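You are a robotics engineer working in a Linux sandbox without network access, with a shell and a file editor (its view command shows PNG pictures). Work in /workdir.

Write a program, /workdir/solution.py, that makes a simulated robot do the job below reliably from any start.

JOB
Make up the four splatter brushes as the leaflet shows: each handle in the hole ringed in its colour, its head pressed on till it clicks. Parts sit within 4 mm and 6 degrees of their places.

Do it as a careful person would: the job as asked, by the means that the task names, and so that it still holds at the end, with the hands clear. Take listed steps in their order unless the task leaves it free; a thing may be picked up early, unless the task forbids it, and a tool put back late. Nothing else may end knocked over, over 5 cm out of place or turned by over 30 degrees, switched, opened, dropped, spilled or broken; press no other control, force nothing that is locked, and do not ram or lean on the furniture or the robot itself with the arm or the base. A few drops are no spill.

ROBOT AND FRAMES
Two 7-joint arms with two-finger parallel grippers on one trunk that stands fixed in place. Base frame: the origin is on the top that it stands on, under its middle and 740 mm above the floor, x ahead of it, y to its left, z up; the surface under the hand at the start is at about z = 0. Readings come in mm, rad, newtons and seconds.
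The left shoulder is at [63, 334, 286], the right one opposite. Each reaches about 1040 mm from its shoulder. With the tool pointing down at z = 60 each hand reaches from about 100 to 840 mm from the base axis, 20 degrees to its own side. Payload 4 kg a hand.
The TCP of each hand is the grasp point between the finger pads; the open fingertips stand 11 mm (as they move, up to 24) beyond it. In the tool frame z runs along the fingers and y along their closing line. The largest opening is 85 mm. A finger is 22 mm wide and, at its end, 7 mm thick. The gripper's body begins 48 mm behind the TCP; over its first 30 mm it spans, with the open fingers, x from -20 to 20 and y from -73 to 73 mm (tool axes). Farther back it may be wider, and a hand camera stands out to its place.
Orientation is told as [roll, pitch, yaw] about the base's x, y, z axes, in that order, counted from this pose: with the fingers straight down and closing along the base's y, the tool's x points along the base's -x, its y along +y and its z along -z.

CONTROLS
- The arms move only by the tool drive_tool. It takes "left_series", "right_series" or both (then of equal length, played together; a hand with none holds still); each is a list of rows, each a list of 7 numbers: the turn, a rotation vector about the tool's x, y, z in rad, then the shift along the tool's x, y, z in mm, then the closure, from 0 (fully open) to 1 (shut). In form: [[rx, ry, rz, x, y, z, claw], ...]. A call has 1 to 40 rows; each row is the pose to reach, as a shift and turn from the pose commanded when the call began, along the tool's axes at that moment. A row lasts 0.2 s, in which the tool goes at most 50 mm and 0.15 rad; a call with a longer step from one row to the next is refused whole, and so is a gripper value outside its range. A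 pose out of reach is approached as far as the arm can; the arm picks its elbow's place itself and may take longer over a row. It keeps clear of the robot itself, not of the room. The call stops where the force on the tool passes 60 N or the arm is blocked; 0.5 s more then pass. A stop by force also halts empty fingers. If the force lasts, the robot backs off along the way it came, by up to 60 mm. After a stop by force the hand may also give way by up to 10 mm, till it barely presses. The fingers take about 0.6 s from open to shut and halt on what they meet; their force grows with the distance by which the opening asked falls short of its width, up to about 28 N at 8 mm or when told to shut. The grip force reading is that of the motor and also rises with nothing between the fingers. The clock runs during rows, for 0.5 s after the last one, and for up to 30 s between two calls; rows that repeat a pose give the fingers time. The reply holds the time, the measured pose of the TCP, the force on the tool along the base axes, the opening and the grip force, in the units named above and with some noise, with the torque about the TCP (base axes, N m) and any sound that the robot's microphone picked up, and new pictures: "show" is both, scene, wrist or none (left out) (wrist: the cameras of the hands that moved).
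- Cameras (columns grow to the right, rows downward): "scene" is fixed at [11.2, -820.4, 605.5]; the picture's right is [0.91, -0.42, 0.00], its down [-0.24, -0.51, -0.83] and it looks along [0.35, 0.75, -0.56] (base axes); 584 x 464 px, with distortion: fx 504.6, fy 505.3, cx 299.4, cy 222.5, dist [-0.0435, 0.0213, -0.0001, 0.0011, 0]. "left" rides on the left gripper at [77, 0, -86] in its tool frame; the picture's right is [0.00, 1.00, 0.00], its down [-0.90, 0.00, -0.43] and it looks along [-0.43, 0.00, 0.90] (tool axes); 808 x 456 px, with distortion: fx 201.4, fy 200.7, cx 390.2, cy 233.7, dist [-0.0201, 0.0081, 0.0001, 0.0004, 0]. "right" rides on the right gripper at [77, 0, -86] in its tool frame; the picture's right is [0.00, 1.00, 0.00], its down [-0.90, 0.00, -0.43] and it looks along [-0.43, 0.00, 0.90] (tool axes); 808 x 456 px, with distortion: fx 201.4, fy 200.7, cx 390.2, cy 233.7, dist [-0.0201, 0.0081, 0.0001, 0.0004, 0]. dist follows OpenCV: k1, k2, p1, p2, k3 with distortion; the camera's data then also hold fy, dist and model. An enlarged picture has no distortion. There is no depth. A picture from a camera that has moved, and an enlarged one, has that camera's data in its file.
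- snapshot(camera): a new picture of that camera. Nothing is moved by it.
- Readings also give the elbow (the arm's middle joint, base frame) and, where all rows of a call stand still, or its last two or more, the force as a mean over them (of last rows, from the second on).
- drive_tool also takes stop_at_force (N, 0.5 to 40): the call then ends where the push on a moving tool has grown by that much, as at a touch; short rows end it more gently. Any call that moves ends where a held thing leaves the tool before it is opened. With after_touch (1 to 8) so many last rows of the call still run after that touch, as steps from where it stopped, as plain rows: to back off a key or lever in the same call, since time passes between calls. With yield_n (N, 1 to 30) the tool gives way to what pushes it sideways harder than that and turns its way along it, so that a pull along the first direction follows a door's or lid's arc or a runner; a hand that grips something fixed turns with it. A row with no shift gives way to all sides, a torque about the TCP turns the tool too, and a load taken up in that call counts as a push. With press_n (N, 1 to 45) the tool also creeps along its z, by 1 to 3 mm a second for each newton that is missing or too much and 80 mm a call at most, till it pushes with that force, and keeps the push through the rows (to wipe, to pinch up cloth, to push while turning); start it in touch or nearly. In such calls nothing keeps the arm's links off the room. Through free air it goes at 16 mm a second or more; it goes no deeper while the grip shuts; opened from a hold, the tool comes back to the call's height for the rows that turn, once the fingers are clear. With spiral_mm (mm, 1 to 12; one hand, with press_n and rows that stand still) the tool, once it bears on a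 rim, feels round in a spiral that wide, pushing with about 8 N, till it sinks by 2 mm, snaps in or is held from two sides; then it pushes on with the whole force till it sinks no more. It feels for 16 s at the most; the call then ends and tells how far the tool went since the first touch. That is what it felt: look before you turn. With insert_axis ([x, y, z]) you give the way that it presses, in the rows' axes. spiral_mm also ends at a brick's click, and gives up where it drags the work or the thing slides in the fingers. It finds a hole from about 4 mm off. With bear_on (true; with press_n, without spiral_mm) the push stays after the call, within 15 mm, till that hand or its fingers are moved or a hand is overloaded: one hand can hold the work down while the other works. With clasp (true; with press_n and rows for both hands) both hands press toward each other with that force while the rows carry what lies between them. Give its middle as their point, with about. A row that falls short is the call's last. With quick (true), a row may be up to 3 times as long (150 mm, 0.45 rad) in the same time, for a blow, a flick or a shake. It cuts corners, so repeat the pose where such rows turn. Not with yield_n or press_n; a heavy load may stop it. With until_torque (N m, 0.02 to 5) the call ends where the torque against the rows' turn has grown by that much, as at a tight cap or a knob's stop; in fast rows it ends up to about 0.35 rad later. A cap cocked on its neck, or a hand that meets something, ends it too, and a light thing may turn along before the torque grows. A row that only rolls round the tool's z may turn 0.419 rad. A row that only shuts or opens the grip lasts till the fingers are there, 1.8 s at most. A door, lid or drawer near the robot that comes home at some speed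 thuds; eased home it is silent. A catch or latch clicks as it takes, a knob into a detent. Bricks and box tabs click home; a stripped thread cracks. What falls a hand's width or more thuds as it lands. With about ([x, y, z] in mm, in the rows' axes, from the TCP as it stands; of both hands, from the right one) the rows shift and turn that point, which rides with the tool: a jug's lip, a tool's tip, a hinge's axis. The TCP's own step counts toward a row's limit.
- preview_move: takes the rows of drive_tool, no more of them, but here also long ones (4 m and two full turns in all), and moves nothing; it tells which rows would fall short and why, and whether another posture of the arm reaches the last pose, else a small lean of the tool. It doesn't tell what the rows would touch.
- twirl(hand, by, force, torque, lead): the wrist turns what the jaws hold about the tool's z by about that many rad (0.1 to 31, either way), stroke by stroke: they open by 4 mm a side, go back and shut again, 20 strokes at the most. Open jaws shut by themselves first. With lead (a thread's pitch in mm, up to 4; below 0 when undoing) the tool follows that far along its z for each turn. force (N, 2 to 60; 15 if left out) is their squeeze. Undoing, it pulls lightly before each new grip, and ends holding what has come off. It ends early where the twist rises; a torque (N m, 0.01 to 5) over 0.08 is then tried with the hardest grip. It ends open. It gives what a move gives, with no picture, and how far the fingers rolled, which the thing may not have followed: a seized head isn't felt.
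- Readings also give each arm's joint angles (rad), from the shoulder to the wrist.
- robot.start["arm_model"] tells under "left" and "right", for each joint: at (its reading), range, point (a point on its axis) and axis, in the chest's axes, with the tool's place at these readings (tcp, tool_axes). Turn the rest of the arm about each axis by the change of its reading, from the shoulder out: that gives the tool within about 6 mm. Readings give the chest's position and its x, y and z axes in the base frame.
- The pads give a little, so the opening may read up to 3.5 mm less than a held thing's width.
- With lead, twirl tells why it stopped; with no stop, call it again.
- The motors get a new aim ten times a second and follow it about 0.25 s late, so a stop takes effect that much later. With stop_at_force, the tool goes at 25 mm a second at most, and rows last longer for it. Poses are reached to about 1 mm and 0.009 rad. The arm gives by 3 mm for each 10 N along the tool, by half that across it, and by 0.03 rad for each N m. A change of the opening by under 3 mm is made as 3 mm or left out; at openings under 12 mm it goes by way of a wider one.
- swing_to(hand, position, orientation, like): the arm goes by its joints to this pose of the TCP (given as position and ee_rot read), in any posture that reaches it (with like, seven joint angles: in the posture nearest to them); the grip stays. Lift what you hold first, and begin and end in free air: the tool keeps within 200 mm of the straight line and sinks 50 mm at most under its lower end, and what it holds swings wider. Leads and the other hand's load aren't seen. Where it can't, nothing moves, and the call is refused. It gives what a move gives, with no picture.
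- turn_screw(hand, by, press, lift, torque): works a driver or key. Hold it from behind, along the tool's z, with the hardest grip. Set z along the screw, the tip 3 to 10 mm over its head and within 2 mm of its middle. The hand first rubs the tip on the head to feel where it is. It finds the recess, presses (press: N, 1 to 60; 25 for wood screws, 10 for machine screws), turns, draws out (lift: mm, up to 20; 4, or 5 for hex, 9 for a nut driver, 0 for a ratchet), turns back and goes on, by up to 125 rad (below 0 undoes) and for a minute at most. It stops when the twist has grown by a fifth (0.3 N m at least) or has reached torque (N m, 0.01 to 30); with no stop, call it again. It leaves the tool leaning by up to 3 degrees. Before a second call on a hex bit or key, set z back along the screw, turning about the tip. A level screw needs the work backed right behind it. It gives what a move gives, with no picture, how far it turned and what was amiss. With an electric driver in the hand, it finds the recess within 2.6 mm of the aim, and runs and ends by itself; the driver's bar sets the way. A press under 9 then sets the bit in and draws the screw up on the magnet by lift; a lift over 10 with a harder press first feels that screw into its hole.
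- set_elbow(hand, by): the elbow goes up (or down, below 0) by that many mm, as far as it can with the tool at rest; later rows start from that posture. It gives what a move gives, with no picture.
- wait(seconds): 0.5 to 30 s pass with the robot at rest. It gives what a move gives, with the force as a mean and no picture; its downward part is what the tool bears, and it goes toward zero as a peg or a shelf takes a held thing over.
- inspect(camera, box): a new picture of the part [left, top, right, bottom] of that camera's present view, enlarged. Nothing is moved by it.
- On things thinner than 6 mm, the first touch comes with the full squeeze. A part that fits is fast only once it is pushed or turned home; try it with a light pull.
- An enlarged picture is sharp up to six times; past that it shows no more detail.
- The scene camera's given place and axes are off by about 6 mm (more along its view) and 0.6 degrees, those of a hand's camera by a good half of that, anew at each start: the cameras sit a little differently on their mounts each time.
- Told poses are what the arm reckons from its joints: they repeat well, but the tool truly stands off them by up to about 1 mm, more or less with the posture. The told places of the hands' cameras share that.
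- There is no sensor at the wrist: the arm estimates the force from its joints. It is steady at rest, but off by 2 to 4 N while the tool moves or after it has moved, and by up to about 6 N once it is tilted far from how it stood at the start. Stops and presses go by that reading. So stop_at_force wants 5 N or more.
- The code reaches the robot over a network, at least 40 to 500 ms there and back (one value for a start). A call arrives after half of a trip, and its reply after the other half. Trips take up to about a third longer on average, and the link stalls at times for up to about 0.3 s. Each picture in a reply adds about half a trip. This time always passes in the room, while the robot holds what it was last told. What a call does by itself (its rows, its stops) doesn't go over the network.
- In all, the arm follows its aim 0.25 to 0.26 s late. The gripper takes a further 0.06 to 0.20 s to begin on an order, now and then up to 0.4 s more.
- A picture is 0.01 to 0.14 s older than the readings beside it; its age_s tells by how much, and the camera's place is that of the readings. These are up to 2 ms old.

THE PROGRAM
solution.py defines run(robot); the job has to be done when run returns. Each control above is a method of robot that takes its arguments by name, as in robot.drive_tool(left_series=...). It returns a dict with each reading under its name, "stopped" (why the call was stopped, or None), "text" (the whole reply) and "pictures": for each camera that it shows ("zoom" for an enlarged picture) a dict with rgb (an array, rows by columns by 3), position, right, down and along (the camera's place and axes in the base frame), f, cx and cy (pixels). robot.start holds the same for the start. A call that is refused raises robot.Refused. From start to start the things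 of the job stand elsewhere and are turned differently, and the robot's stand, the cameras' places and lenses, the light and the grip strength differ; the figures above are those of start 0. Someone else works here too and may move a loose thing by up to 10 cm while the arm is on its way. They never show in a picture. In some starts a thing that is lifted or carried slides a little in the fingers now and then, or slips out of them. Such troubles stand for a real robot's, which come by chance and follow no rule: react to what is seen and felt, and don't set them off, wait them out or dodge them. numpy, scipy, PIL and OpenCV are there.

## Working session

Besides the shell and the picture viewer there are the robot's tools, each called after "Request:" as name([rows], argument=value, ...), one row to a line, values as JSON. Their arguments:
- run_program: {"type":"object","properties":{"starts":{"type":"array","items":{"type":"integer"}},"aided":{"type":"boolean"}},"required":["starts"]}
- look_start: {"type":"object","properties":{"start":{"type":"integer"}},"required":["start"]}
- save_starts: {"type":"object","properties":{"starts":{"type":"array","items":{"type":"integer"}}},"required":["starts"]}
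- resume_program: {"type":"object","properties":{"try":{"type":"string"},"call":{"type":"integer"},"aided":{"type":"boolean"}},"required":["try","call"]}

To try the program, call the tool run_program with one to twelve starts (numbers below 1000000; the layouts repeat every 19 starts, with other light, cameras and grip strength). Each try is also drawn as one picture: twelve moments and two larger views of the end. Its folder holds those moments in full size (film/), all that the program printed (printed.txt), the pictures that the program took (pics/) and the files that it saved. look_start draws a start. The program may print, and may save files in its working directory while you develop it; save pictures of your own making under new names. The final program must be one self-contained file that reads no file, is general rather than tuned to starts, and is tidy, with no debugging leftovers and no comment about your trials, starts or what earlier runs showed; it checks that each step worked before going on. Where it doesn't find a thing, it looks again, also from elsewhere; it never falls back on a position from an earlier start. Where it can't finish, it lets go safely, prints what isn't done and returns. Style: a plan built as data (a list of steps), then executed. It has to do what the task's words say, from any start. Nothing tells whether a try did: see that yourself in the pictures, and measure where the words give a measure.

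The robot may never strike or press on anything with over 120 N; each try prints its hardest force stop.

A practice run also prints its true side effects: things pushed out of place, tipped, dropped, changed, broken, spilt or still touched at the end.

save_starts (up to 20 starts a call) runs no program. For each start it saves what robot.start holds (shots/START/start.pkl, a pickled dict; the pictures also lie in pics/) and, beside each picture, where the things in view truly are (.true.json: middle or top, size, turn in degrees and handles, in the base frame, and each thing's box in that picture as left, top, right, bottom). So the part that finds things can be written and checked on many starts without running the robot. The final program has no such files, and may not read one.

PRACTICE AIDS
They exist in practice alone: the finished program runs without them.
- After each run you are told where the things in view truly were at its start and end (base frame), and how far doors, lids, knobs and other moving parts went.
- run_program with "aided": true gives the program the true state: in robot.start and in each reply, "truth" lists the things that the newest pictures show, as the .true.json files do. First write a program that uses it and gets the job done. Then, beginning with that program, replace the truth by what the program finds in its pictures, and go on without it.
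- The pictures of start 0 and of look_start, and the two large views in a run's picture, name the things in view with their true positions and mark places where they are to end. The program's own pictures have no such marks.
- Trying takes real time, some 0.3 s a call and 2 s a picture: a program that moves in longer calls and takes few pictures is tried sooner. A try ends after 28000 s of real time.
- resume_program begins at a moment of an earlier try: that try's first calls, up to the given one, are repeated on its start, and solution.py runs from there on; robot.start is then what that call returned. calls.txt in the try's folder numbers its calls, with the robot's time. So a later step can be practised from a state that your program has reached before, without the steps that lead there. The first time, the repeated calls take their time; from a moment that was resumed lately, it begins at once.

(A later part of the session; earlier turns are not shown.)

```bash
cd /workdir && cat src/a_head.py src/b_*.py src/c_*.py
```

```text
"""Make up the four splatter brushes.

Each handle goes butt first into the hole ringed in its colour; then the flat,
stencil, fan and round heads are pressed onto them in the leaflet's order.
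Lengths are in mm, angles in rad, places in the base frame unless said otherwise.
"""
import contextlib
import copy
import itertools
import re
from collections import Counter
from dataclasses import dataclass, replace

import cv2
import numpy as np
from scipy import ndimage
from scipy.optimize import least_squares
from scipy.sparse.csgraph import dijkstra
from scipy.spatial.transform import Rotation

UP = np.array([0.0, 0.0, 1.0])
TOOL_DOWN = np.diag([-1.0, 1.0, -1.0])


class Trouble(Exception):
    """A step did not go as planned."""


class OutOfReach(Trouble):
    """The arm has no posture for what it was to do."""


# ---------------------------------------------------------------- geometry

def unit(v):
    v = np.asarray(v, float)
    return v / np.maximum(np.linalg.norm(v, axis=-1, keepdims=True), 1e-9)


def turn(vector):
    return Rotation.from_rotvec(vector).as_matrix()


def turn_between(a, b):
    """Rotation vector, in the base frame, that takes the axes a to the axes b."""
    return Rotation.from_matrix(b @ np.swapaxes(a, -1, -2)).as_rotvec()


def axes_from(z, x):
    z = unit(z)
    x = unit(x - z * np.dot(x, z))
    return np.column_stack([x, np.cross(z, x), z])


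def heading(angle):
    return np.array([np.cos(angle), np.sin(angle), 0.0])


def cross(a, b):
    return a[..., [1, 2, 0]] * b[..., [2, 0, 1]] - a[..., [2, 0, 1]] * b[..., [1, 2, 0]]


def angle_between(a, b):
    return float(np.arccos(np.clip(np.dot(unit(a), unit(b)), -1, 1)))


@dataclass(frozen=True)
class Pose:
    p: np.ndarray
    R: np.ndarray

    def __matmul__(self, other):
        return Pose(self.p + self.R @ other.p, self.R @ other.R)

    def inverse(self):
        return Pose(-self.R.T @ self.p, self.R.T)

    def out(self, points):
        return np.asarray(points, float) @ self.R.T + self.p

    def into(self, points):
        return (np.asarray(points, float) - self.p) @ self.R

    def shifted(self, by):
        return Pose(self.p + by, self.R)

    def along(self, length):
        return self.p + length * self.axis

    @property
    def axis(self):
        return self.R[:, 2]


def level(x, y, z, yaw):
    return Pose(np.array([x, y, z], float), turn(yaw * UP))


def is_upright(pose):
    return pose.axis[2] > 0.9


def yaw_of(pose):
    return float(np.arctan2(pose.R[1, 0], pose.R[0, 0]))


@dataclass(frozen=True)
class Block:
    """An obstacle: a box about a pose, padded all round."""
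    pose: Pose
    half: tuple
    padding: float = 0.0

    def at(self, frame):
        return replace(self, pose=frame @ self.pose)

    def distance(self, points):
        beyond = np.abs(self.pose.into(points)) - self.half
        outside = np.sqrt((np.maximum(beyond, 0) ** 2).sum(-1))
        return outside + np.minimum(beyond.max(-1), 0) - self.padding

    def hides(self, eye, points):
        eye, half = self.pose.into(eye), np.add(self.half, self.padding)
        shares = (np.array([[-half], [half]]) - eye) / (self.pose.into(points) - eye + 1e-9)
        enter, leave = shares.min(0).max(-1), shares.max(0).min(-1)
        return (enter < np.minimum(leave, 1)) & (leave > 0)


def box(middle, half, padding=0.0):
    return Block(level(*middle, 0), half, padding)


def rod(a, b, radius):
    a, b = np.asarray(a, float), np.asarray(b, float)
    return Block(Pose((a + b) / 2, axes_from(b - a, np.array([0.53, 0.67, 0.51]))),
                 (0, 0, np.linalg.norm(b - a) / 2), radius)


def clearance(blocks, centres, radii=0.0):
    """Least distance between the blocks and each row of balls."""
    return np.min([(block.distance(centres) - radii).min(-1) for block in blocks], axis=0)


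# ---------------------------------------------------------------- the things

def ellipse(x, y, z, a, b, spacing):
    t = np.linspace(0, 2 * np.pi, int(np.pi * (a + b) / spacing) + 1, endpoint=False)
    return (np.column_stack([x + a * np.cos(t), y + b * np.sin(t), np.full_like(t, z)]),
            np.column_stack([-a * np.sin(t), b * np.cos(t), np.zeros_like(t)]))


def joined(lines):
    points, tangents = zip(*lines)
    return np.vstack(points), unit(np.vstack(tangents))


@dataclass(frozen=True)
class Part:
    """A head or handle: elliptic sections (z, half width in x, in y) from the socket or butt up.

    creases: the sections that show as edges; barrel: the z up to which it is round and thick.
    """
    sections: tuple
    creases: tuple
    barrel: float
    hair_from: float = np.inf
    bladed: bool = False

    @property
    def length(self):
        return self.sections[-1][0]

    def radii(self, z):
        s = np.array(self.sections)
        return [np.interp(z, s[:, 0], s[:, k], left=1e-3, right=1e-3) for k in (1, 2)]

    def balls(self, pose):
        z = np.linspace(8, self.length - 8, int(self.length / 12))
        return np.column_stack([pose.along(z[:, None]), np.maximum(self.radii(z)[0], 9.5)])

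    def blocks(self, pose):
        body = box((0, 0, self.length / 2), (0, 0, self.length / 2 - 5), self.sections[1][1])
        blades = [box((0, 0, z), (a - b, 0, 3), b) for z, a, b in self.sections if a > 12]
        return [solid.at(pose) for solid in (body, *blades)]

    def outline(self, eye, spacing):
        """Points and directions of the edges that the part shows to an eye in its own frame."""
        lines = [ellipse(0, 0, z, a, b, spacing) for z, a, b in self.creases]
        angles = np.linspace(0, 2 * np.pi, 73)
        cos, sin = np.cos(angles), np.sin(angles)
        for (z0, a0, b0), (z1, a1, b1) in zip(self.sections, self.sections[1:]):
            if z1 - z0 < 1.5:
                continue
            da, db = (a1 - a0) / (z1 - z0), (b1 - b0) / (z1 - z0)
            z = np.arange(z0 + 0.7, z1 - 0.5, spacing)[:, None]
            a, b = a0 + da * (z - z0), b0 + db * (z - z0)
            facing = (b * cos * (eye[0] - a * cos) + a * sin * (eye[1] - b * sin)
                      - (da * b * cos ** 2 + db * a * sin ** 2) * (eye[2] - z))
            i, j = np.nonzero(facing[:, :-1] * facing[:, 1:] < 0)
            t = angles[j] + angles[1] * facing[i, j] / (facing[i, j] - facing[i, j + 1])
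            lines.append((np.column_stack([a[i, 0] * np.cos(t), b[i, 0] * np.sin(t), z[i, 0]]),
                          np.column_stack([da * np.cos(t), db * np.sin(t), np.ones_like(t)])))
        points, tangents = joined(lines)
        ray = points[:, None] + unit(eye - points)[:, None] * np.array([0.5, 1, 2, 3.5, 6, 10, 15, 22])[:, None]
        a, b = self.radii(ray[..., 2])
        seen = ((ray[..., 0] / a) ** 2 + (ray[..., 1] / b) ** 2 > 0.985).all(1)
        return points[seen], tangents[seen]


@dataclass(frozen=True)
class Fixture:
    """A thing that stands level: its solids, and the circles (x, y, z, r) and slab that show as edges."""
    solids: tuple
    circles: tuple = ()
    slab: tuple = ()
    hair_from = np.inf

    def blocks(self, pose):
        return [solid.at(pose) for solid in self.solids]

    def outline(self, eye, spacing):
        lines = [ellipse(x, y, z, r, r, spacing) for x, y, z, r in self.circles]
        for out, along in itertools.permutations(np.eye(3)[:2], 2) if self.slab else ():
            run = np.arange(2 - along @ self.slab, along @ self.slab - 1, 2 * spacing)[:, None] * along
            for side in (-1, 1):
                heights = (0, self.slab[2]) if side * out @ eye > out @ self.slab + 0.15 * eye[2] else self.slab[2:]
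                lines += [(run + side * out * self.slab + z * UP, 0 * run + along) for z in heights]
        return joined(lines)


FERRULE = ((0, 9.3, 9.3), (3.1, 9.3, 9.3), (4.1, 8.35, 8.35), (20.1, 8.35, 8.35))


def head_part(mouth, hair, bladed=False):
    tapered = mouth[2] < 7
    rims = ((0, 4.8, 4.8),) + (FERRULE if tapered else FERRULE[:-1])
    return Part(FERRULE + (mouth,) + hair, rims + (mouth, hair[-1]), FERRULE[-1][0] if tapered else mouth[0], mouth[0], bladed)


HEADS = {
    "flat": head_part((32.1, 9.5, 3.2), ((45, 10.5, 2.9), (55.5, 10, 0.8)), True),
    "stencil": head_part((32.1, 8.35, 8.35), ((51.5, 9.5, 9.5),)),
    "fan": head_part((32.1, 4.9, 3.0), ((50, 18.5, 1.8), (53.6, 10, 1.5), (55.2, 2, 1.2)), True),
    "round": head_part((32.1, 4.8, 4.8), ((42.5, 4.9, 4.9), (51.5, 3.3, 3.3), (59, 0.6, 0.6))),
}
BRUSHES = {"flat": "red", "stencil": "blue", "fan": "black", "round": "yellow"}
SHOULDER = 95.0
HANDLE = Part(((0, 5.9, 5.9), (1.2, 6.7, 6.7), (SHOULDER, 6.7, 6.7), (SHOULDER + 0.01, 3.15, 3.15), (105.9, 3.15, 3.15),
               (106.7, 2.5, 2.5)),
              ((0, 5.9, 5.9), (SHOULDER, 6.7, 6.7), (106.7, 2.5, 2.5)) * 3,  # the ends count thrice against the long sides
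              SHOULDER)

RINGS = {"red": -90.0, "blue": -30.0, "black": 30.0, "yellow": 90.0}
RING_TOP, RING_RADIUS, HOLE_FLOOR = 52.0, 17.5, 20.5
PEGS = tuple(itertools.product((-35, 35), (-41, 41)))
FIXTURES = {
    "stand": Fixture((box((0, 0, 5), (120, 42, 5)), box((0, 0, 26), (117, 31, 26))),
                     circles=tuple((x, 0, RING_TOP, RING_RADIUS) for x in RINGS.values())),
    "rack": Fixture((box((0, 0, 4), (80, 110, 4)), *(box((x, 0, 17), (9, 96, 9)) for x in (-32.5, 32.5))),
                    slab=(80, 110, 8)),
    "board": Fixture((box((0, 0, 4), (75, 85, 4)), *(box((x, y, 10), (0.6, 0.6, 4.4), 2.7) for x, y in PEGS)),
                     circles=tuple((x, y, 17, 3.2) for x, y in PEGS), slab=(75, 85, 8)),
    "leaflet": Fixture((Block(Pose(np.array([85, 0, 123]), turn([0, 0.47, 0])), (20, 212, 150)),
                        box((145, 0, 100), (50, 212, 100)))),
}
WALL = box((435, 0, 500), (200, 900, 500))
SHAPES = {**FIXTURES, **HEADS, **dict.fromkeys(RINGS, HANDLE)}


# ---------------------------------------------------------------- pictures and outline fitting

class View:
    """An undistorted picture with the pose of its camera (x right, y down, z along)."""

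    def __init__(self, picture, camera, tool, screens):
        self.rgb = np.asarray(picture["rgb"], np.float32)
        self.f, self.centre = picture["f"], np.array([picture["cx"], picture["cy"]])
        self.camera, self.tool, self.screens = camera, tool, screens
        self._layers = None

    def project(self, points):
        c = self.camera.into(points)
        return self.f * c[..., :2] / np.maximum(c[..., 2:], 1.0) + self.centre

    def holds(self, pixels, margin=2):
        size = np.array(self.rgb.shape[1::-1])
        return ((pixels > margin) & (pixels < size - 1 - margin)).all(-1)

    def shows(self, points):
        hidden = [screen.hides(self.camera.p, points) for screen in self.screens]
        return self.holds(self.project(points), 5) & ~np.any(hidden, axis=0)

    def behind(self, blocks):
        """This view, minding that these blocks are in the way as well."""
        view = copy.copy(self)
        view.screens = self.screens + blocks
        return view

    def sample(self, image, pixels):
        return cv2.remap(image, pixels.astype(np.float32), None, cv2.INTER_LINEAR, borderMode=cv2.BORDER_REPLICATE)

    @property
    def layers(self):
        """Log brightness, two colour ratios and the amount of fine texture."""
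        if self._layers is None:
            r, g, b = np.moveaxis(np.log(self.rgb + 20), -1, 0)
            light = (r + g + b) / 3
            fine = cv2.GaussianBlur(light, (0, 0), 0.7) - cv2.GaussianBlur(light, (0, 0), 1.8)
            grain = np.log(cv2.GaussianBlur(np.abs(fine), (0, 0), 1.5) + 0.008)
            self._layers = np.dstack([light, 2.5 * (r - g), 1.5 * (b - g), 0.25 * grain])
        return self._layers


def edge_peaks(view, pixels, normals, reach, blur, smear, channels, keep=6):
    """Offsets (px) and clearness (0..1) of the best edges across each outline point."""
    steps = np.arange(-reach, reach + 1.0)
    tangents = normals[:, ::-1] * [1, -1]
    line = pixels[:, None] + normals[:, None] * steps[:, None]
    strip = np.mean([view.sample(view.layers, line + k * tangents[:, None])
                     for k in np.linspace(-smear, smear, 5)], axis=0)[..., :channels]
    slope = blur * np.linalg.norm(ndimage.gaussian_filter1d(strip, blur, axis=1, order=1, mode="nearest"), axis=2)
    clutter = ndimage.median_filter(slope, (1, int(6 * blur) * 2 + 1), mode="reflect")
    clear = slope ** 2 / (slope ** 2 + (0.012 + 2 * clutter) ** 2)
    before, middle, after = slope[:, :-2], slope[:, 1:-1], slope[:, 2:]
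    clear = clear[:, 1:-1] * ((middle > before) & (middle >= after))
    offset = steps[1:-1] + 0.5 * (after - before) / np.maximum(2 * middle - before - after, 1e-9)
    best = np.argsort(-clear, axis=1)[:, :keep]
    return np.clip(np.take_along_axis(offset, best, 1), -reach, reach), np.take_along_axis(clear, best, 1)


def edge_evidence(shape, pose, pivot, views, reach, spacing):
    """For each outline point: how it moves with the pose, and the edges near it (all in mm)."""
    rows = []
    for view in views:
        local, tangents = shape.outline(pose.into(view.camera.p), spacing)
        points = pose.out(local)
        pixels = view.project(points)
        way = view.project(points + 0.1 * tangents @ pose.R.T) - pixels
        scale = view.f / max(view.camera.into(pivot)[2], 20.0)
        good = view.shows(points) & (np.linalg.norm(way, axis=1) > 0.03 * scale)
        hair = local[:, 2] > shape.hair_from + 0.1
        for pick, blur, channels, weight in ((good & ~hair, 1.2, 3, 1.0), (good & hair, max(0.45 * scale, 1.3), 4, 0.7)):
            if not pick.any():
                continue
            normals = unit(way[pick])[:, ::-1] * [1, -1]
            push = np.column_stack([((view.project(points[pick] + 0.1 * e) - pixels[pick]) * normals).sum(1)
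                                    for e in np.eye(3)]) / (0.1 * scale)
            offset, clear = edge_peaks(view, pixels[pick], normals, int(reach * scale + 3 * blur) + 3,
                                       blur, 0.6 * scale, channels)
            rows.append((np.hstack([push, np.cross(points[pick] - pivot, push)]), offset / scale, clear,
                         np.full(pick.sum(), weight), np.full(pick.sum(), 0.5 * blur / scale)))
    return [np.concatenate(column) for column in zip(*rows)] if rows else None


def best_step(evidence, basis, offset, reach, rng):
    """Random search, in units of the prior's spread, for the step that lays the outline on most edges."""
    motion, edges, clear, weight, width = evidence
    motion = (motion @ basis).astype(np.float32)
    grid = np.arange(-reach, reach, 0.08)
    count = np.arange(len(motion))
    mean = np.zeros(basis.shape[1])
    cover = np.linalg.inv(motion.T @ motion / len(motion) / (0.45 * reach) ** 2 + np.eye(len(mean)))
    for blur in np.geomspace(0.2 * reach, 0.05 * reach, 6):
        spread = np.hypot(width, blur)[:, None, None]
        table = (clear[..., None] * np.exp(-0.5 * ((grid - edges[..., None]) / spread) ** 2)).max(1)
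        table[:, [0, -1]] = np.minimum(table[:, [0, -1]], table.mean())
        steps = np.vstack([mean, rng.multivariate_normal(mean, cover, 300)])
        cell = np.clip((steps.astype(np.float32) @ motion.T + reach) / 0.08 + 0.5, 0, len(grid) - 1).astype(int)
        gain = table[count, cell] @ weight / weight.sum() - 0.003 * ((steps + offset) ** 2).sum(1)
        elite = steps[np.argsort(-gain)[:20]]
        mean, cover = elite.mean(0), 0.75 * np.cov(elite.T).reshape(cover.shape) + 0.15 * cover
    return mean


def polish_step(evidence, basis, offset):
    """Weighted least squares on the nearest edges; returns the step and the share of the outline found."""
    motion, edges, clear, weight, width = evidence
    motion = motion @ basis
    step = np.zeros(basis.shape[1])
    for blur in (0.25, 0.2, 0.15, 0.12, 0.1, 0.1):
        spread = np.hypot(width, blur)
        near = clear * np.exp(-0.5 * ((edges - (motion @ step)[:, None]) / spread[:, None]) ** 2)
        target = np.take_along_axis(edges, near.argmax(1)[:, None], 1)[:, 0]
        trust = 0.1 * weight * near.max(1) / spread ** 2
        step = np.linalg.solve(motion.T @ (motion * trust[:, None]) + np.eye(len(step)),
                               motion.T @ (trust * target) - offset)
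    return step, float(near.max(1) @ weight / weight.sum())


def fit_outline(shape, pose, views, basis, pivot, reaches=(4.0, 2.0), spacing=1.2):
    """Move a pose within basis (columns: likely shifts and turns about pivot) till its outline fits."""
    rng = np.random.default_rng(0)
    anchor = pose.into(pivot)
    offset, score = np.zeros(basis.shape[1]), 0.0
    for reach in (*reaches, 0, 0):
        pivot = pose.out(anchor)
        evidence = edge_evidence(shape, pose, pivot, views, reach or 0.8, spacing * (1.6 if reach else 1))
        if evidence is None or len(evidence[0]) < 12:
            return pose, 0.0
        if reach:
            step = best_step(evidence, basis, offset, reach, rng)
        else:
            step, score = polish_step(evidence, basis, offset)
        offset = offset + step
        move = basis @ step
        spin = turn(move[3:])
        pose = Pose(pivot + move[:3] + spin @ (pose.p - pivot), spin @ pose.R)
    return pose, score


def freedoms(shifts=(), turns=()):
    zero = np.zeros(3)
    return np.column_stack([np.r_[s, zero] for s in shifts] + [np.r_[zero, t] for t in turns])


def fit_level(shape, pose, views, spread, reaches, rise=0.3, spacing=1.5):
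    """Fit a thing that stands level: it may shift, turn about the vertical and be a little higher or lower."""
    basis = freedoms(np.diag([spread, spread, rise]), [spread / 100 * UP])
    return fit_outline(shape, pose, views, basis, pose.p, reaches, spacing)


def ring_sightings(view, stand):
    """Where one view has the middle of each ring that it shows well, in the camera's frame."""
    stand, _ = fit_level(FIXTURES["stand"], stand, [view], 6.0, (12, 5), rise=3.0)
    for x in RINGS.values():
        ring, middle = Fixture((), ((x, 0, RING_TOP, RING_RADIUS),)), np.array([x, 0, RING_TOP])
        if view.shows(stand.out(ring.outline(None, 3.0)[0])).mean() > 0.9:
            pose, score = fit_outline(ring, stand, [view], freedoms(2 * np.eye(3)[:2]), stand.out(middle), (2.5,))
            if score > 0.35:
                yield view.tool, middle, view.camera.into(pose.out(middle))


def true_mount(views, mount, stand):
    """How the camera truly sits on the hand, from views of the stand's rings."""
    sightings = [sighting for view in views for sighting in ring_sightings(view, stand)]

    def unpack(v):
        return mount @ Pose(3 * v[:3], turn(0.006 * v[3:6])), stand @ level(*(v[6:] * [30, 30, 0.3, 0.3]))

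    def misses(v):
        camera, place = unpack(v)
        rays = [((tool @ camera).into(place.out(middle)), seen) for tool, middle, seen in sightings]
        return np.r_[np.ravel([(ray - seen * ray[2] / seen[2])[:2] for ray, seen in rays]) / 0.3, v]

    if len(sightings) < 2 * len(views):
        raise Trouble("the stand's rings are not in view")
    best = least_squares(misses, np.zeros(10), loss="soft_l1", f_scale=3.0)
    if np.percentile(np.abs(best.fun[:-10]), 85) > 4:
        raise Trouble("the views of the stand do not agree")
    return unpack(best.x)
```

```bash
cd /workdir && cat src/d_*.py src/e_*.py
```

```text
# ---------------------------------------------------------------- finding things by their colours

def ramp(value, low, high):
    return np.clip((value - low) / (high - low), 0, 1)


def tints(rgb):
    """Log brightness, and red and blue against green."""
    r, g, b = np.moveaxis(np.log(rgb + 8), -1, 0)
    return np.stack([(r + g + b) / 3, r - g, b - g], -1)


def colours(tint):
    """How much each pixel looks like each material, from its tint against the green mat's."""
    light, warm, cool = np.moveaxis(tint, -1, 0)
    red, blue = ramp(warm, 0.5, 0.8), ramp(cool - warm, 0.3, 0.6)
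    yellow = ramp(-cool, 0.45, 0.65) * (1 - red)
    plain = (1 - red) * (1 - blue) * (1 - yellow)
    mat = 1 - ramp(np.hypot(warm, cool), 0.05, 0.1)
    return {"red": red, "blue": blue, "yellow": yellow, "mat": mat, "thing": 1 - mat,
            "black": plain * (1 - mat) * ramp(-light, 0.3, 0.55) * ramp(cool, -0.2, -0.08),
            "wood": plain * ramp(warm - cool, 0.3, 0.45),
            "metal": plain * ramp(0.65 * warm + 0.76 * cool, 0.035, 0.08) * ramp(light, -0.45, -0.15)}


def patch(colour, height, x, half, rim, weight=1.0):
    """Stamp rows (colour, height, x, half size, weight) for a rectangle that stands out from its rim."""
    outer = np.add(half, rim)
    share = np.prod(half) / (np.prod(outer) - np.prod(half))
    return [(colour, height, x, half, weight * (1 + share)), (colour, height, x, outer, -weight * (1 + share))]


def slab_stamp(half):
    """A wooden rectangle: the band inside its edge against the band outside."""
    return patch("wood", 8, 0, half, 10) + patch("wood", 8, 0, np.subtract(half, 12), 12, -0.7)


def handle_stamp(colour, height):
    return patch(colour, height, 0, (47, 6), 12) + patch("metal", height, 53, (6, 3.5), 7, 0.25)


STAMPS = {
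    "leaflet": [("metal", 5, 12, (12, 210), 1.0), ("thing", 5, -12, (12, 235), -1.0)],
    "stand": [row for colour, x in RINGS.items() for row in patch(colour, RING_TOP, x, (15, 15), 9, 0.25)],
    "rack": slab_stamp((80, 110)),
    "board": slab_stamp((75, 85)),
}


class Chart:
    """The colours in some views, laid flat on a grid over the table."""

    def __init__(self, views, xs, ys, mat=None):
        self.views, self.pitch = views, xs[1] - xs[0]
        self.grid = np.stack(np.meshgrid(xs, ys, [0.0], indexing="ij"), -1)[:, :, 0]
        self.tints = [tints(cv2.GaussianBlur(view.rgb, (0, 0), 0.7)) for view in views]
        self.mat = self.mat_tint() if mat is None else mat
        self.colours = [colours((tint - self.mat).astype(np.float32)) for tint in self.tints]
        self.shown = [np.ones(view.rgb.shape[:2], np.float32) for view in views]

    def mat_tint(self):
        samples = []
        for view, tint in zip(self.views, self.tints):
            pixels = view.project(self.grid)
            near = np.linalg.norm(self.grid - view.camera.p * [1, 1, 0], axis=-1) < 250
            samples.append(view.sample(tint, pixels)[view.holds(pixels) & near])
        samples = np.vstack(samples)
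        return np.median(samples[samples[:, 1] < np.median(samples[:, 1])], axis=0)

    def hide(self, blocks):
        """Leave out the pixels that show these blocks, the fingers or their load."""
        signs = np.array(list(itertools.product((-1, 1), repeat=3)))
        for view, shown in zip(self.views, self.shown):
            for block in view.screens + blocks:
                corners = view.project(block.pose.out(signs * np.add(block.half, block.padding + 3)))
                cv2.fillConvexPoly(shown, cv2.convexHull(np.clip(corners, -2e4, 2e4).astype(np.int32)), 0)

    def layer(self, colour, height):
        points, total, weights = self.grid + height * UP, 0.0, 1e-6
        for view, found, shown in zip(self.views, self.colours, self.shown):
            pixels = view.project(points)
            steep = unit(view.camera.p - points)[..., 2] ** 8
            weight = view.holds(pixels) * view.sample(shown, pixels) * steep
            total, weights = total + weight * view.sample(found[colour], pixels), weights + weight
        return (total / weights).astype(np.float32)

    def bare_mat(self):
        """The places on the mat, and how far round each it is bare."""
        mat = cv2.GaussianBlur(self.layer("mat", 0), (0, 0), 1) > 0.4
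        room = self.pitch * ndimage.distance_transform_edt(np.pad(mat, 1))[1:-1, 1:-1]
        places, room = self.grid[::6, ::6].reshape(-1, 3), room[::6, ::6].ravel()
        if room.max() < 50:
            raise Trouble("the mat is not in view")
        return places[room > 12], room[room > 12]

    def match(self, stamp, yaws):
        """The best pose of a stamp on the chart and how well it fits."""
        layers = {row[:2]: self.layer(*row[:2]) for row in stamp}
        reach = int(max(np.hypot(abs(row[2]) + row[3][0], row[3][1]) for row in stamp) / self.pitch) + 1
        x, y = np.mgrid[-reach:reach + 1, -reach:reach + 1] * self.pitch
        best = (-np.inf, None)
        for yaw in yaws:
            u, v = x * np.cos(yaw) + y * np.sin(yaw), y * np.cos(yaw) - x * np.sin(yaw)
            kernels = dict.fromkeys(layers, 0.0)
            for colour, height, middle, half, weight in stamp:
                inside = ramp(np.minimum(half[0] - np.abs(u - middle), half[1] - np.abs(v)) / self.pitch, -0.5, 0.5)
                kernels[colour, height] += weight * inside / inside.sum()
            fit = sum(cv2.filter2D(layers[key], -1, kernels[key], borderType=cv2.BORDER_CONSTANT) for key in layers)
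            cell = np.unravel_index(fit.argmax(), fit.shape)
            best = max(best, (float(fit[cell]), level(*self.grid[cell], yaw)), key=lambda found: found[0])
        return best[::-1]

    def find(self, stamp, low, high):
        pose, _ = self.match(stamp, np.arange(low, high, 0.13))
        return self.match(stamp, yaw_of(pose) + np.linspace(-0.075, 0.075, 7))

    def spottiness(self, colour, height):
        """Where there is a spot of this colour and of a ferrule's size."""
        layer, size = self.layer(colour, height), 1 / self.pitch
        return cv2.GaussianBlur(layer, (0, 0), 6 * size) - 1.6 * cv2.GaussianBlur(layer, (0, 0), 25 * size)

    def spots(self, colour, least, height=13.0):
        """The places of the spots of a colour, the clearest first."""
        clear = self.spottiness(colour, height)
        peaks = (clear == ndimage.maximum_filter(clear, int(22 / self.pitch) | 1)) & (clear > least)
        return list(self.grid[peaks][np.argsort(-clear[peaks])] + height * UP)


def lying(part, point, anchor, yaw, dip=0.0, roll=0.0):
    axis = np.cos(dip) * heading(yaw) - np.sin(dip) * UP
    return Pose(point - anchor * axis, axes_from(axis, heading(yaw + np.pi / 2)) @ turn(roll * UP))


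def fit_part(part, pose, views, spread, swing, reaches, spacing=1.2):
    """Fit a head or handle that is free to shift and turn in every way."""
    turns = [swing * pose.R[:, 0], swing * pose.R[:, 1]] + [1.5 * swing * pose.axis] * part.bladed
    return fit_outline(part, pose, views, freedoms(spread * np.eye(3), turns), pose.along(0.45 * part.length), reaches, spacing)


def best_of(fits):
    return max(fits, key=lambda fit: fit[1])


def shaken_fit(part, pose, views):
    """A close fit, started afresh from poses round about so that it does not rest on a wrong edge."""
    best = fit_part(part, pose, views, 2.0, 0.08, (3,))
    rolls = [level(0, 0, 0, roll) for roll in np.arange(1, 8) * np.pi / 8] * part.bladed
    tips = [Pose(25 * (UP - turn(way) @ UP), turn(way)) for way in 0.09 * np.vstack([np.eye(3)[:2], -np.eye(3)[:2]])]
    for shakes in (rolls, [level(0, 0, 2.5, 0), level(0, 0, -2.5, 0)] + tips, [level(0, 0, 0, 0)]):
        best = best_of([best] + [fit_part(part, best[0] @ shake, views, 1.0, 0.07, (2,)) for shake in shakes])
    return best


def best_fit(part, guesses, views):
    fits = sorted((fit_part(part, guess, views, 4.0, 0.17, (7, 3), 2.5) for guess in guesses), key=lambda fit: -fit[1])
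    pose, _ = best_of(fit_part(part, pose, views, 2.0, 0.08, (3,)) for pose, _ in fits[:3])
    return shaken_fit(part, pose, views)


def tint_along(pose, views, low, high):
    points = pose.along(np.linspace(low, high, 12)[:, None])
    return np.median([tints(view.sample(cv2.blur(view.rgb, (9, 9)), view.project(points)[None]))[0] for view in views], axis=(0, 1))


# ---------------------------------------------------------------- the arms

CAMERA = Pose(np.array([77.0, 0.0, -86.0]), turn([0, -0.4445, 0]) @ turn(np.pi / 2 * UP))
PAD_HALF, PAD_BACK, PAD_TIP, PAD_THICK = 11.0, -13.6, 23.9, 6.7
FULL_OPENING = 85.0
# The arms keep to one family of postures: the elbow out in front and the wrist bent.
USUAL_RANGE = (np.array([-2.5, -0.3, -2.3, -np.pi, -np.pi, 0.13, -np.pi]), np.array([2.5, np.pi, 2.3] + 4 * [np.pi]))
JOINT_WEIGHTS = np.array([1.5, 1.5, 1, 1, 0.7, 0.8, 0.4])


def hand_balls(opening):
    """Balls (x, y, z, radius in the tool frame) that cover the hand behind its finger pads."""
    y = opening / 2
    side = [(8, y + 12, -18, 13), (-8, y + 12, -18, 13), (8, y + 28, -36, 13), (-8, y + 28, -36, 13),
            (0, y / 4 + 51, -63, 16), (0, 22, -72, 25), (-40, 8, -93, 15), (-40, 8, -112, 15), (62, 25, -151, 25)]
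    middle = [(0, 0, -105, 40), (0, 0, -145, 43), (0, 0, -190, 45), (0, 0, -235, 48), (0, 0, -280, 50),
              (83, 0, -98, 22), (58, 0, -112, 15)]
    return np.array(side + [(x, -y, z, r) for x, y, z, r in side] + middle, float)


def finger_blocks(opening):
    """What the fingers hide from the hand's own camera."""
    y = opening / 2
    parts = ((y + 3.3, 5, (11, 3.3, 19)), (y + 10, -5, (7.5, 4, 22)), (y + 24, -42, (20, 22, 29)))
    return [box((0, side * out, z), half, 0.7) for out, z, half in parts for side in (-1, 1)]


def finger_points(shut, opening):
    """Points on the fingers, on their way from an opening to the width at which they shut."""
    inner, outer = shut / 2, opening / 2 + PAD_THICK
    across, out = np.linspace(-PAD_HALF, PAD_HALF, 7), np.linspace(inner, outer, 5)
    side = [(x, y, PAD_TIP) for x in across for y in out]
    side += [(x, y, z) for x in (-PAD_HALF, PAD_HALF) for y in out[::2] for z in (20, 16, 11, 5, -3, -12)]
    side += [(x, outer + 6.5, z) for x in (-7.5, 0, 7.5) for z in (17, 10, 0)]
    return np.vstack([side, np.array(side) * [1, -1, 1]])


class Chain:
    """Kinematics of one arm, for many postures at once."""

    def __init__(self, start, hand):
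        model = start["arm_model"][hand]
        chest = Pose(np.array(start["chest position"]), np.array(start["chest axes"]).T)
        self.home, (self.low, self.high) = np.array(model["at"]), np.clip(np.array(model["range"]).T, *USUAL_RANGE)
        self.points, self.axes = chest.out(model["point"]), unit(np.array(model["axis"]) @ chest.R.T)
        self.tool = chest @ Pose(np.array(model["tcp"]), Rotation.from_matrix(model["tool_axes"]).inv().as_matrix())
        self.skews = np.array([np.cross(np.eye(3), axis) for axis in self.axes])

    def forward(self, postures):
        """Tool places and axes, and the points and axes of the joints."""
        change = np.atleast_2d(postures) - self.home
        R, t = np.tile(np.eye(3), (len(change), 1, 1)), np.zeros((len(change), 3))
        points, axes = np.empty((2, len(change), 7, 3))
        for j, skew in enumerate(self.skews):
            points[:, j], axes[:, j] = R @ self.points[j] + t, R @ self.axes[j]
            angle = change[:, j, None, None]
            R = R @ (np.eye(3) + np.sin(angle) * skew + (1 - np.cos(angle)) * (skew @ skew))
            t = points[:, j] - R @ self.points[j]
        return R @ self.tool.p + t, R @ self.tool.R, points, axes

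    def solve(self, goal, seeds, rounds=40):
        """Postures near the seeds that give the goal, and which of them do."""
        postures = np.array(seeds, float)
        for _ in range(rounds):
            p, R, points, axes = self.forward(postures)
            error = np.hstack([(goal.p - p) / 300, turn_between(R, goal.R)])
            if np.abs(error).max() < 1e-4:
                break
            effect = np.concatenate([cross(axes, p[:, None] - points) / 300, axes], 2)
            damped = effect.transpose(0, 2, 1) @ effect + 0.002 * np.eye(6)
            step = (effect @ np.linalg.solve(damped, error[..., None]))[..., 0]
            step /= np.maximum(1, 2 * np.abs(step).max(1, keepdims=True))
            postures = np.clip(postures + step, self.low + 0.12, self.high - 0.12)
        return postures, np.abs(error).max(1) < 1e-3

    def room(self, postures, blocks, balls):
        """How far each posture keeps the arm, and the balls that ride on the tool, from everything."""
        p, R, points, _ = self.forward(postures)
        shoulder, elbow, wrist = points[:, 1, None], points[:, 3, None], points[:, 5, None]
        upper = shoulder + (elbow - shoulder) * np.array([0.4, 0.6, 0.8, 1.0])[:, None]
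        lower = elbow + (wrist - elbow) * np.array([0.2, 0.4, 0.6, 0.8, 1.0])[:, None]
        hand = p[:, None] + balls[:, :3] @ R.transpose(0, 2, 1)
        column = rod(self.points[0] * [1, 1, 0], self.points[0] + 120 * UP, 54)
        outside = clearance(blocks + [column], np.concatenate([upper, lower, hand], 1), np.r_[[62] * 9, balls[:, 3]])
        inside = np.linalg.norm(hand[:, :, None] - upper[:, None], axis=-1) - balls[:, 3, None] - 60
        return np.minimum(outside, inside.min((1, 2)))


class Arm:
    """One arm with its hand and camera.

    load names the part in the hand, held is its pose there and hold the grip it was taken with.
    """

    def __init__(self, robot, hand):
        self.robot, self.hand = robot, hand
        self.side = 1 if hand == "left" else -1
        self.chain = Chain(robot.start, hand)
        self.lens = robot.start["pictures"][hand]
        self.reply = robot.start
        self.aim = self.pose
        self.mount, self.mat = CAMERA, None
        self.opening = FULL_OPENING
        self.load = self.held = self.hold = None
        self.deliveries, self.clicked = 0, False
        self.parked = []
        self.rng = np.random.default_rng(0)

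    def read(self, name):
        return np.array(self.reply[f"{self.hand}_{name}"], float)

    @property
    def pose(self):
        return Pose(self.read("position"), Rotation.from_euler("xyz", self.read("ee_rot")).as_matrix() @ TOOL_DOWN)

    @property
    def posture(self):
        return self.read("joint angles")

    @property
    def width(self):
        return float(self.read("grip_width"))

    def blocks(self):
        """This arm as an obstacle to the other."""
        points, tool = self.chain.forward(self.posture)[2][0], self.pose
        joints = [points[0] * [1, 1, 0], points[1], points[3], points[5], tool.along(-100)]
        return [rod(a, b, 62) for a, b in zip(joints, joints[1:])] + [box((25, 0, -80), (70, 65, 95), 15).at(tool)]

    def balls(self):
        fingers = [(0, side * (self.width / 2 + 5), z, 12.5) for side in (-1, 1) for z in (0, 14)]
        load = SHAPES[self.load].balls(self.held) if self.load else ()
        return np.vstack([hand_balls(self.width), *fingers, *load])

    def drive(self, rows, **options):
        rows = [[*map(float, row), float(1 - self.opening / FULL_OPENING)] for row in rows]
        self.reply = self.robot.drive_tool(**{f"{self.hand}_series": rows}, **options)
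        self.clicked |= bool(re.search("heard:.*(snap|click)", self.reply["text"]))
        return self.reply["stopped"]

    def slide(self, goal, step=15.0, **options):
        """Go straight from the pose last commanded to a new one; tells why the arm stopped short, if it did."""
        start = self.aim
        move = np.r_[start.R.T @ turn_between(start.R, goal.R), start.into(goal.p)]
        count = int(np.clip(np.ceil(max(np.linalg.norm(move[3:]) / step, np.linalg.norm(move[:3]) / 0.1)), 1, 40))
        stopped = self.drive(move * np.arange(1, count + 1)[:, None] / count, **options)
        if stopped:
            move *= np.clip(start.into(self.pose.p) @ move[3:] / (move[3:] @ move[3:] + 1e-6), 0, 1)
        self.aim = start @ Pose(move[3:], turn(move[:3]))
        return stopped

    def at(self, goal):
        return np.linalg.norm(goal.p - self.pose.p) < 1.2 and np.linalg.norm(turn_between(self.pose.R, goal.R)) < 0.015

    def glide(self, goal):
        """Go straight to a pose through what should be free air."""
        for _ in range(2):
            stopped = self.slide(goal, step=8.0, stop_at_force=12)
            if stopped:
                raise Trouble(f"the {self.hand} hand was stopped: {stopped}")
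            if self.at(goal):
                return
            self.aim = self.pose
        if np.linalg.norm(goal.p - self.pose.p) > 3:
            raise OutOfReach(f"the {self.hand} hand fell short")

    def grip(self, opening):
        self.opening = float(np.clip(opening, 0, FULL_OPENING))
        self.drive(np.zeros((3, 6)))

    def reach(self, poses, blocks, balls, start=None, margin=6.0, spare=0.15):
        """The cheapest posture at the first pose from which the arm can follow the rest, and its cost."""
        chain, start = self.chain, self.posture if start is None else start
        if max(np.linalg.norm(pose.along(-309) - chain.points[1]) for pose in poses) > 725:
            return None, np.inf
        seeds = np.vstack([start, start + self.rng.normal(0, 0.6, (20, 7)), self.rng.uniform(chain.low, chain.high, (70, 7))])
        first, good = chain.solve(poses[0], seeds)
        first = now = first[good]
        cost = 0.5 * (np.abs(first - start) * JOINT_WEIGHTS).sum(1)
        for pose in poses:
            if not len(first):
                break
            now, good = chain.solve(pose, now, 12)
            slack, room = np.minimum(now - chain.low, chain.high - now), chain.room(now, blocks, balls)
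            elbow = chain.forward(now)[2][:, 3, 2]
            cost = cost + (8 * np.maximum(0.45 - slack, 0).sum(1) + np.maximum(600 - elbow, 0) / 70
                           + 5 * np.maximum(0.45 - now[:, 3], 0) + np.maximum(25 - room, 0) / 12) / len(poses)
            good &= (room > margin) & (slack.min(1) > spare)
            first, now, cost = first[good], now[good], cost[good]
        return (first[cost.argmin()], cost.min()) if len(first) else (None, np.inf)

    def route(self, goal, blocks, balls):
        """Postures to pass through so that the swing to a posture stays in free air."""
        chain, ends = self.chain, np.array([self.posture, goal])
        tight, tools = chain.room(ends, blocks, balls) - 3, chain.forward(ends)[0]

        def free(a, b):
            path = np.linspace(a, b, int(np.abs(b - a).max() / 0.05) + 2)
            gone = np.linalg.norm(chain.forward(path)[0][:, None] - tools, axis=2)
            return (chain.room(path, blocks, balls) > np.minimum((tight + 0.2 * gone).min(1), 25)).all()

        if free(*ends):
            return [goal]
        share = np.clip(self.rng.uniform(-0.3, 1.3, (1500, 1)), 0, 1)
        stops = ends[0] + share * (goal - ends[0]) + self.rng.uniform(0.1, 0.9, (1500, 1)) * self.rng.normal(0, 1, (1500, 7))
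        stops = np.clip(stops, chain.low + 0.15, chain.high - 0.15)
        p, R, _, _ = chain.forward(stops)
        over_table = (p[:, 0] > 130) & (p[:, 2] < 500) & (R[:, 2, 2] < 0.1)
        stops = np.vstack([ends, stops[over_table & (chain.room(stops, blocks, balls) > 35)][:400]])
        costs = 0.3 + np.linalg.norm((stops[:, None] - stops) * JOINT_WEIGHTS, axis=2) ** 1.5
        tried = {}
        for _ in range(400):
            before = dijkstra(costs, indices=1, return_predecessors=True)[1]
            way = [0]
            while way[-1] > 1 or len(way) == 1:
                way.append(before[way[-1]])
            if way[-1] < 0:
                break
            for a, b in zip(way, way[1:]):
                tried[a, b] = tried.get((a, b)) or free(stops[a], stops[b])
                if not tried[a, b]:
                    costs[a, b] = costs[b, a] = np.inf
                    break
            else:
                for k in range(len(way) - 2, 0, -1):
                    if free(stops[way[k - 1]], stops[way[k + 1]]):
                        del way[k]
                return list(stops[way[1:]])
        raise Trouble("no free way for the arm")

    def swing(self, goal):
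        """Go to a posture by the joints, in pieces that keep close to the way that was checked."""
        start = self.posture
        p, R, _, _ = self.chain.forward(np.linspace(start, goal, 9))
        widest, bow = np.abs(goal - start).max(), np.linalg.norm(p - np.linspace(p[0], p[-1], 9), axis=1).max()
        if widest < 2.6 and bow < 45:
            angles = Rotation.from_matrix(R[-1] @ TOOL_DOWN).as_euler("xyz")
            try:
                self.reply = self.robot.swing_to(hand=self.hand, position=p[-1].tolist(),
                                                 orientation=angles.tolist(), like=goal.tolist())
            except self.robot.Refused as refusal:
                if widest < 0.5:
                    raise Trouble(f"the swing was refused: {refusal}") from refusal
            else:
                self.aim = self.pose
                if self.reply["stopped"]:
                    raise Trouble(f"the swing was stopped: {self.reply['stopped']}")
                return
        self.swing((start + goal) / 2)
        self.swing(goal)

    def zoom(self, frame):
        picture = self.robot.inspect(camera=self.hand, box=[int(edge) for edge in frame])["pictures"]["zoom"]
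        tool = self.pose
        return View(picture, tool @ self.mount, tool, [block.at(tool) for block in finger_blocks(self.width)])

    def look(self, point, span):
        """An enlarged picture that shows at least span mm about a point."""
        size = np.array(self.lens["rgb"].shape[1::-1])
        seen = (self.pose @ self.mount).into(point)
        half = size / size[1] * np.clip(self.lens["f"] * span / seen[2], size[1] / 6, size[1] - 2) / 2
        middle = np.clip(self.lens["f"] * seen[:2] / seen[2] + [self.lens["cx"], self.lens["cy"]], half, size - half)
        return self.zoom([*(middle - half), *(middle + half)])
```

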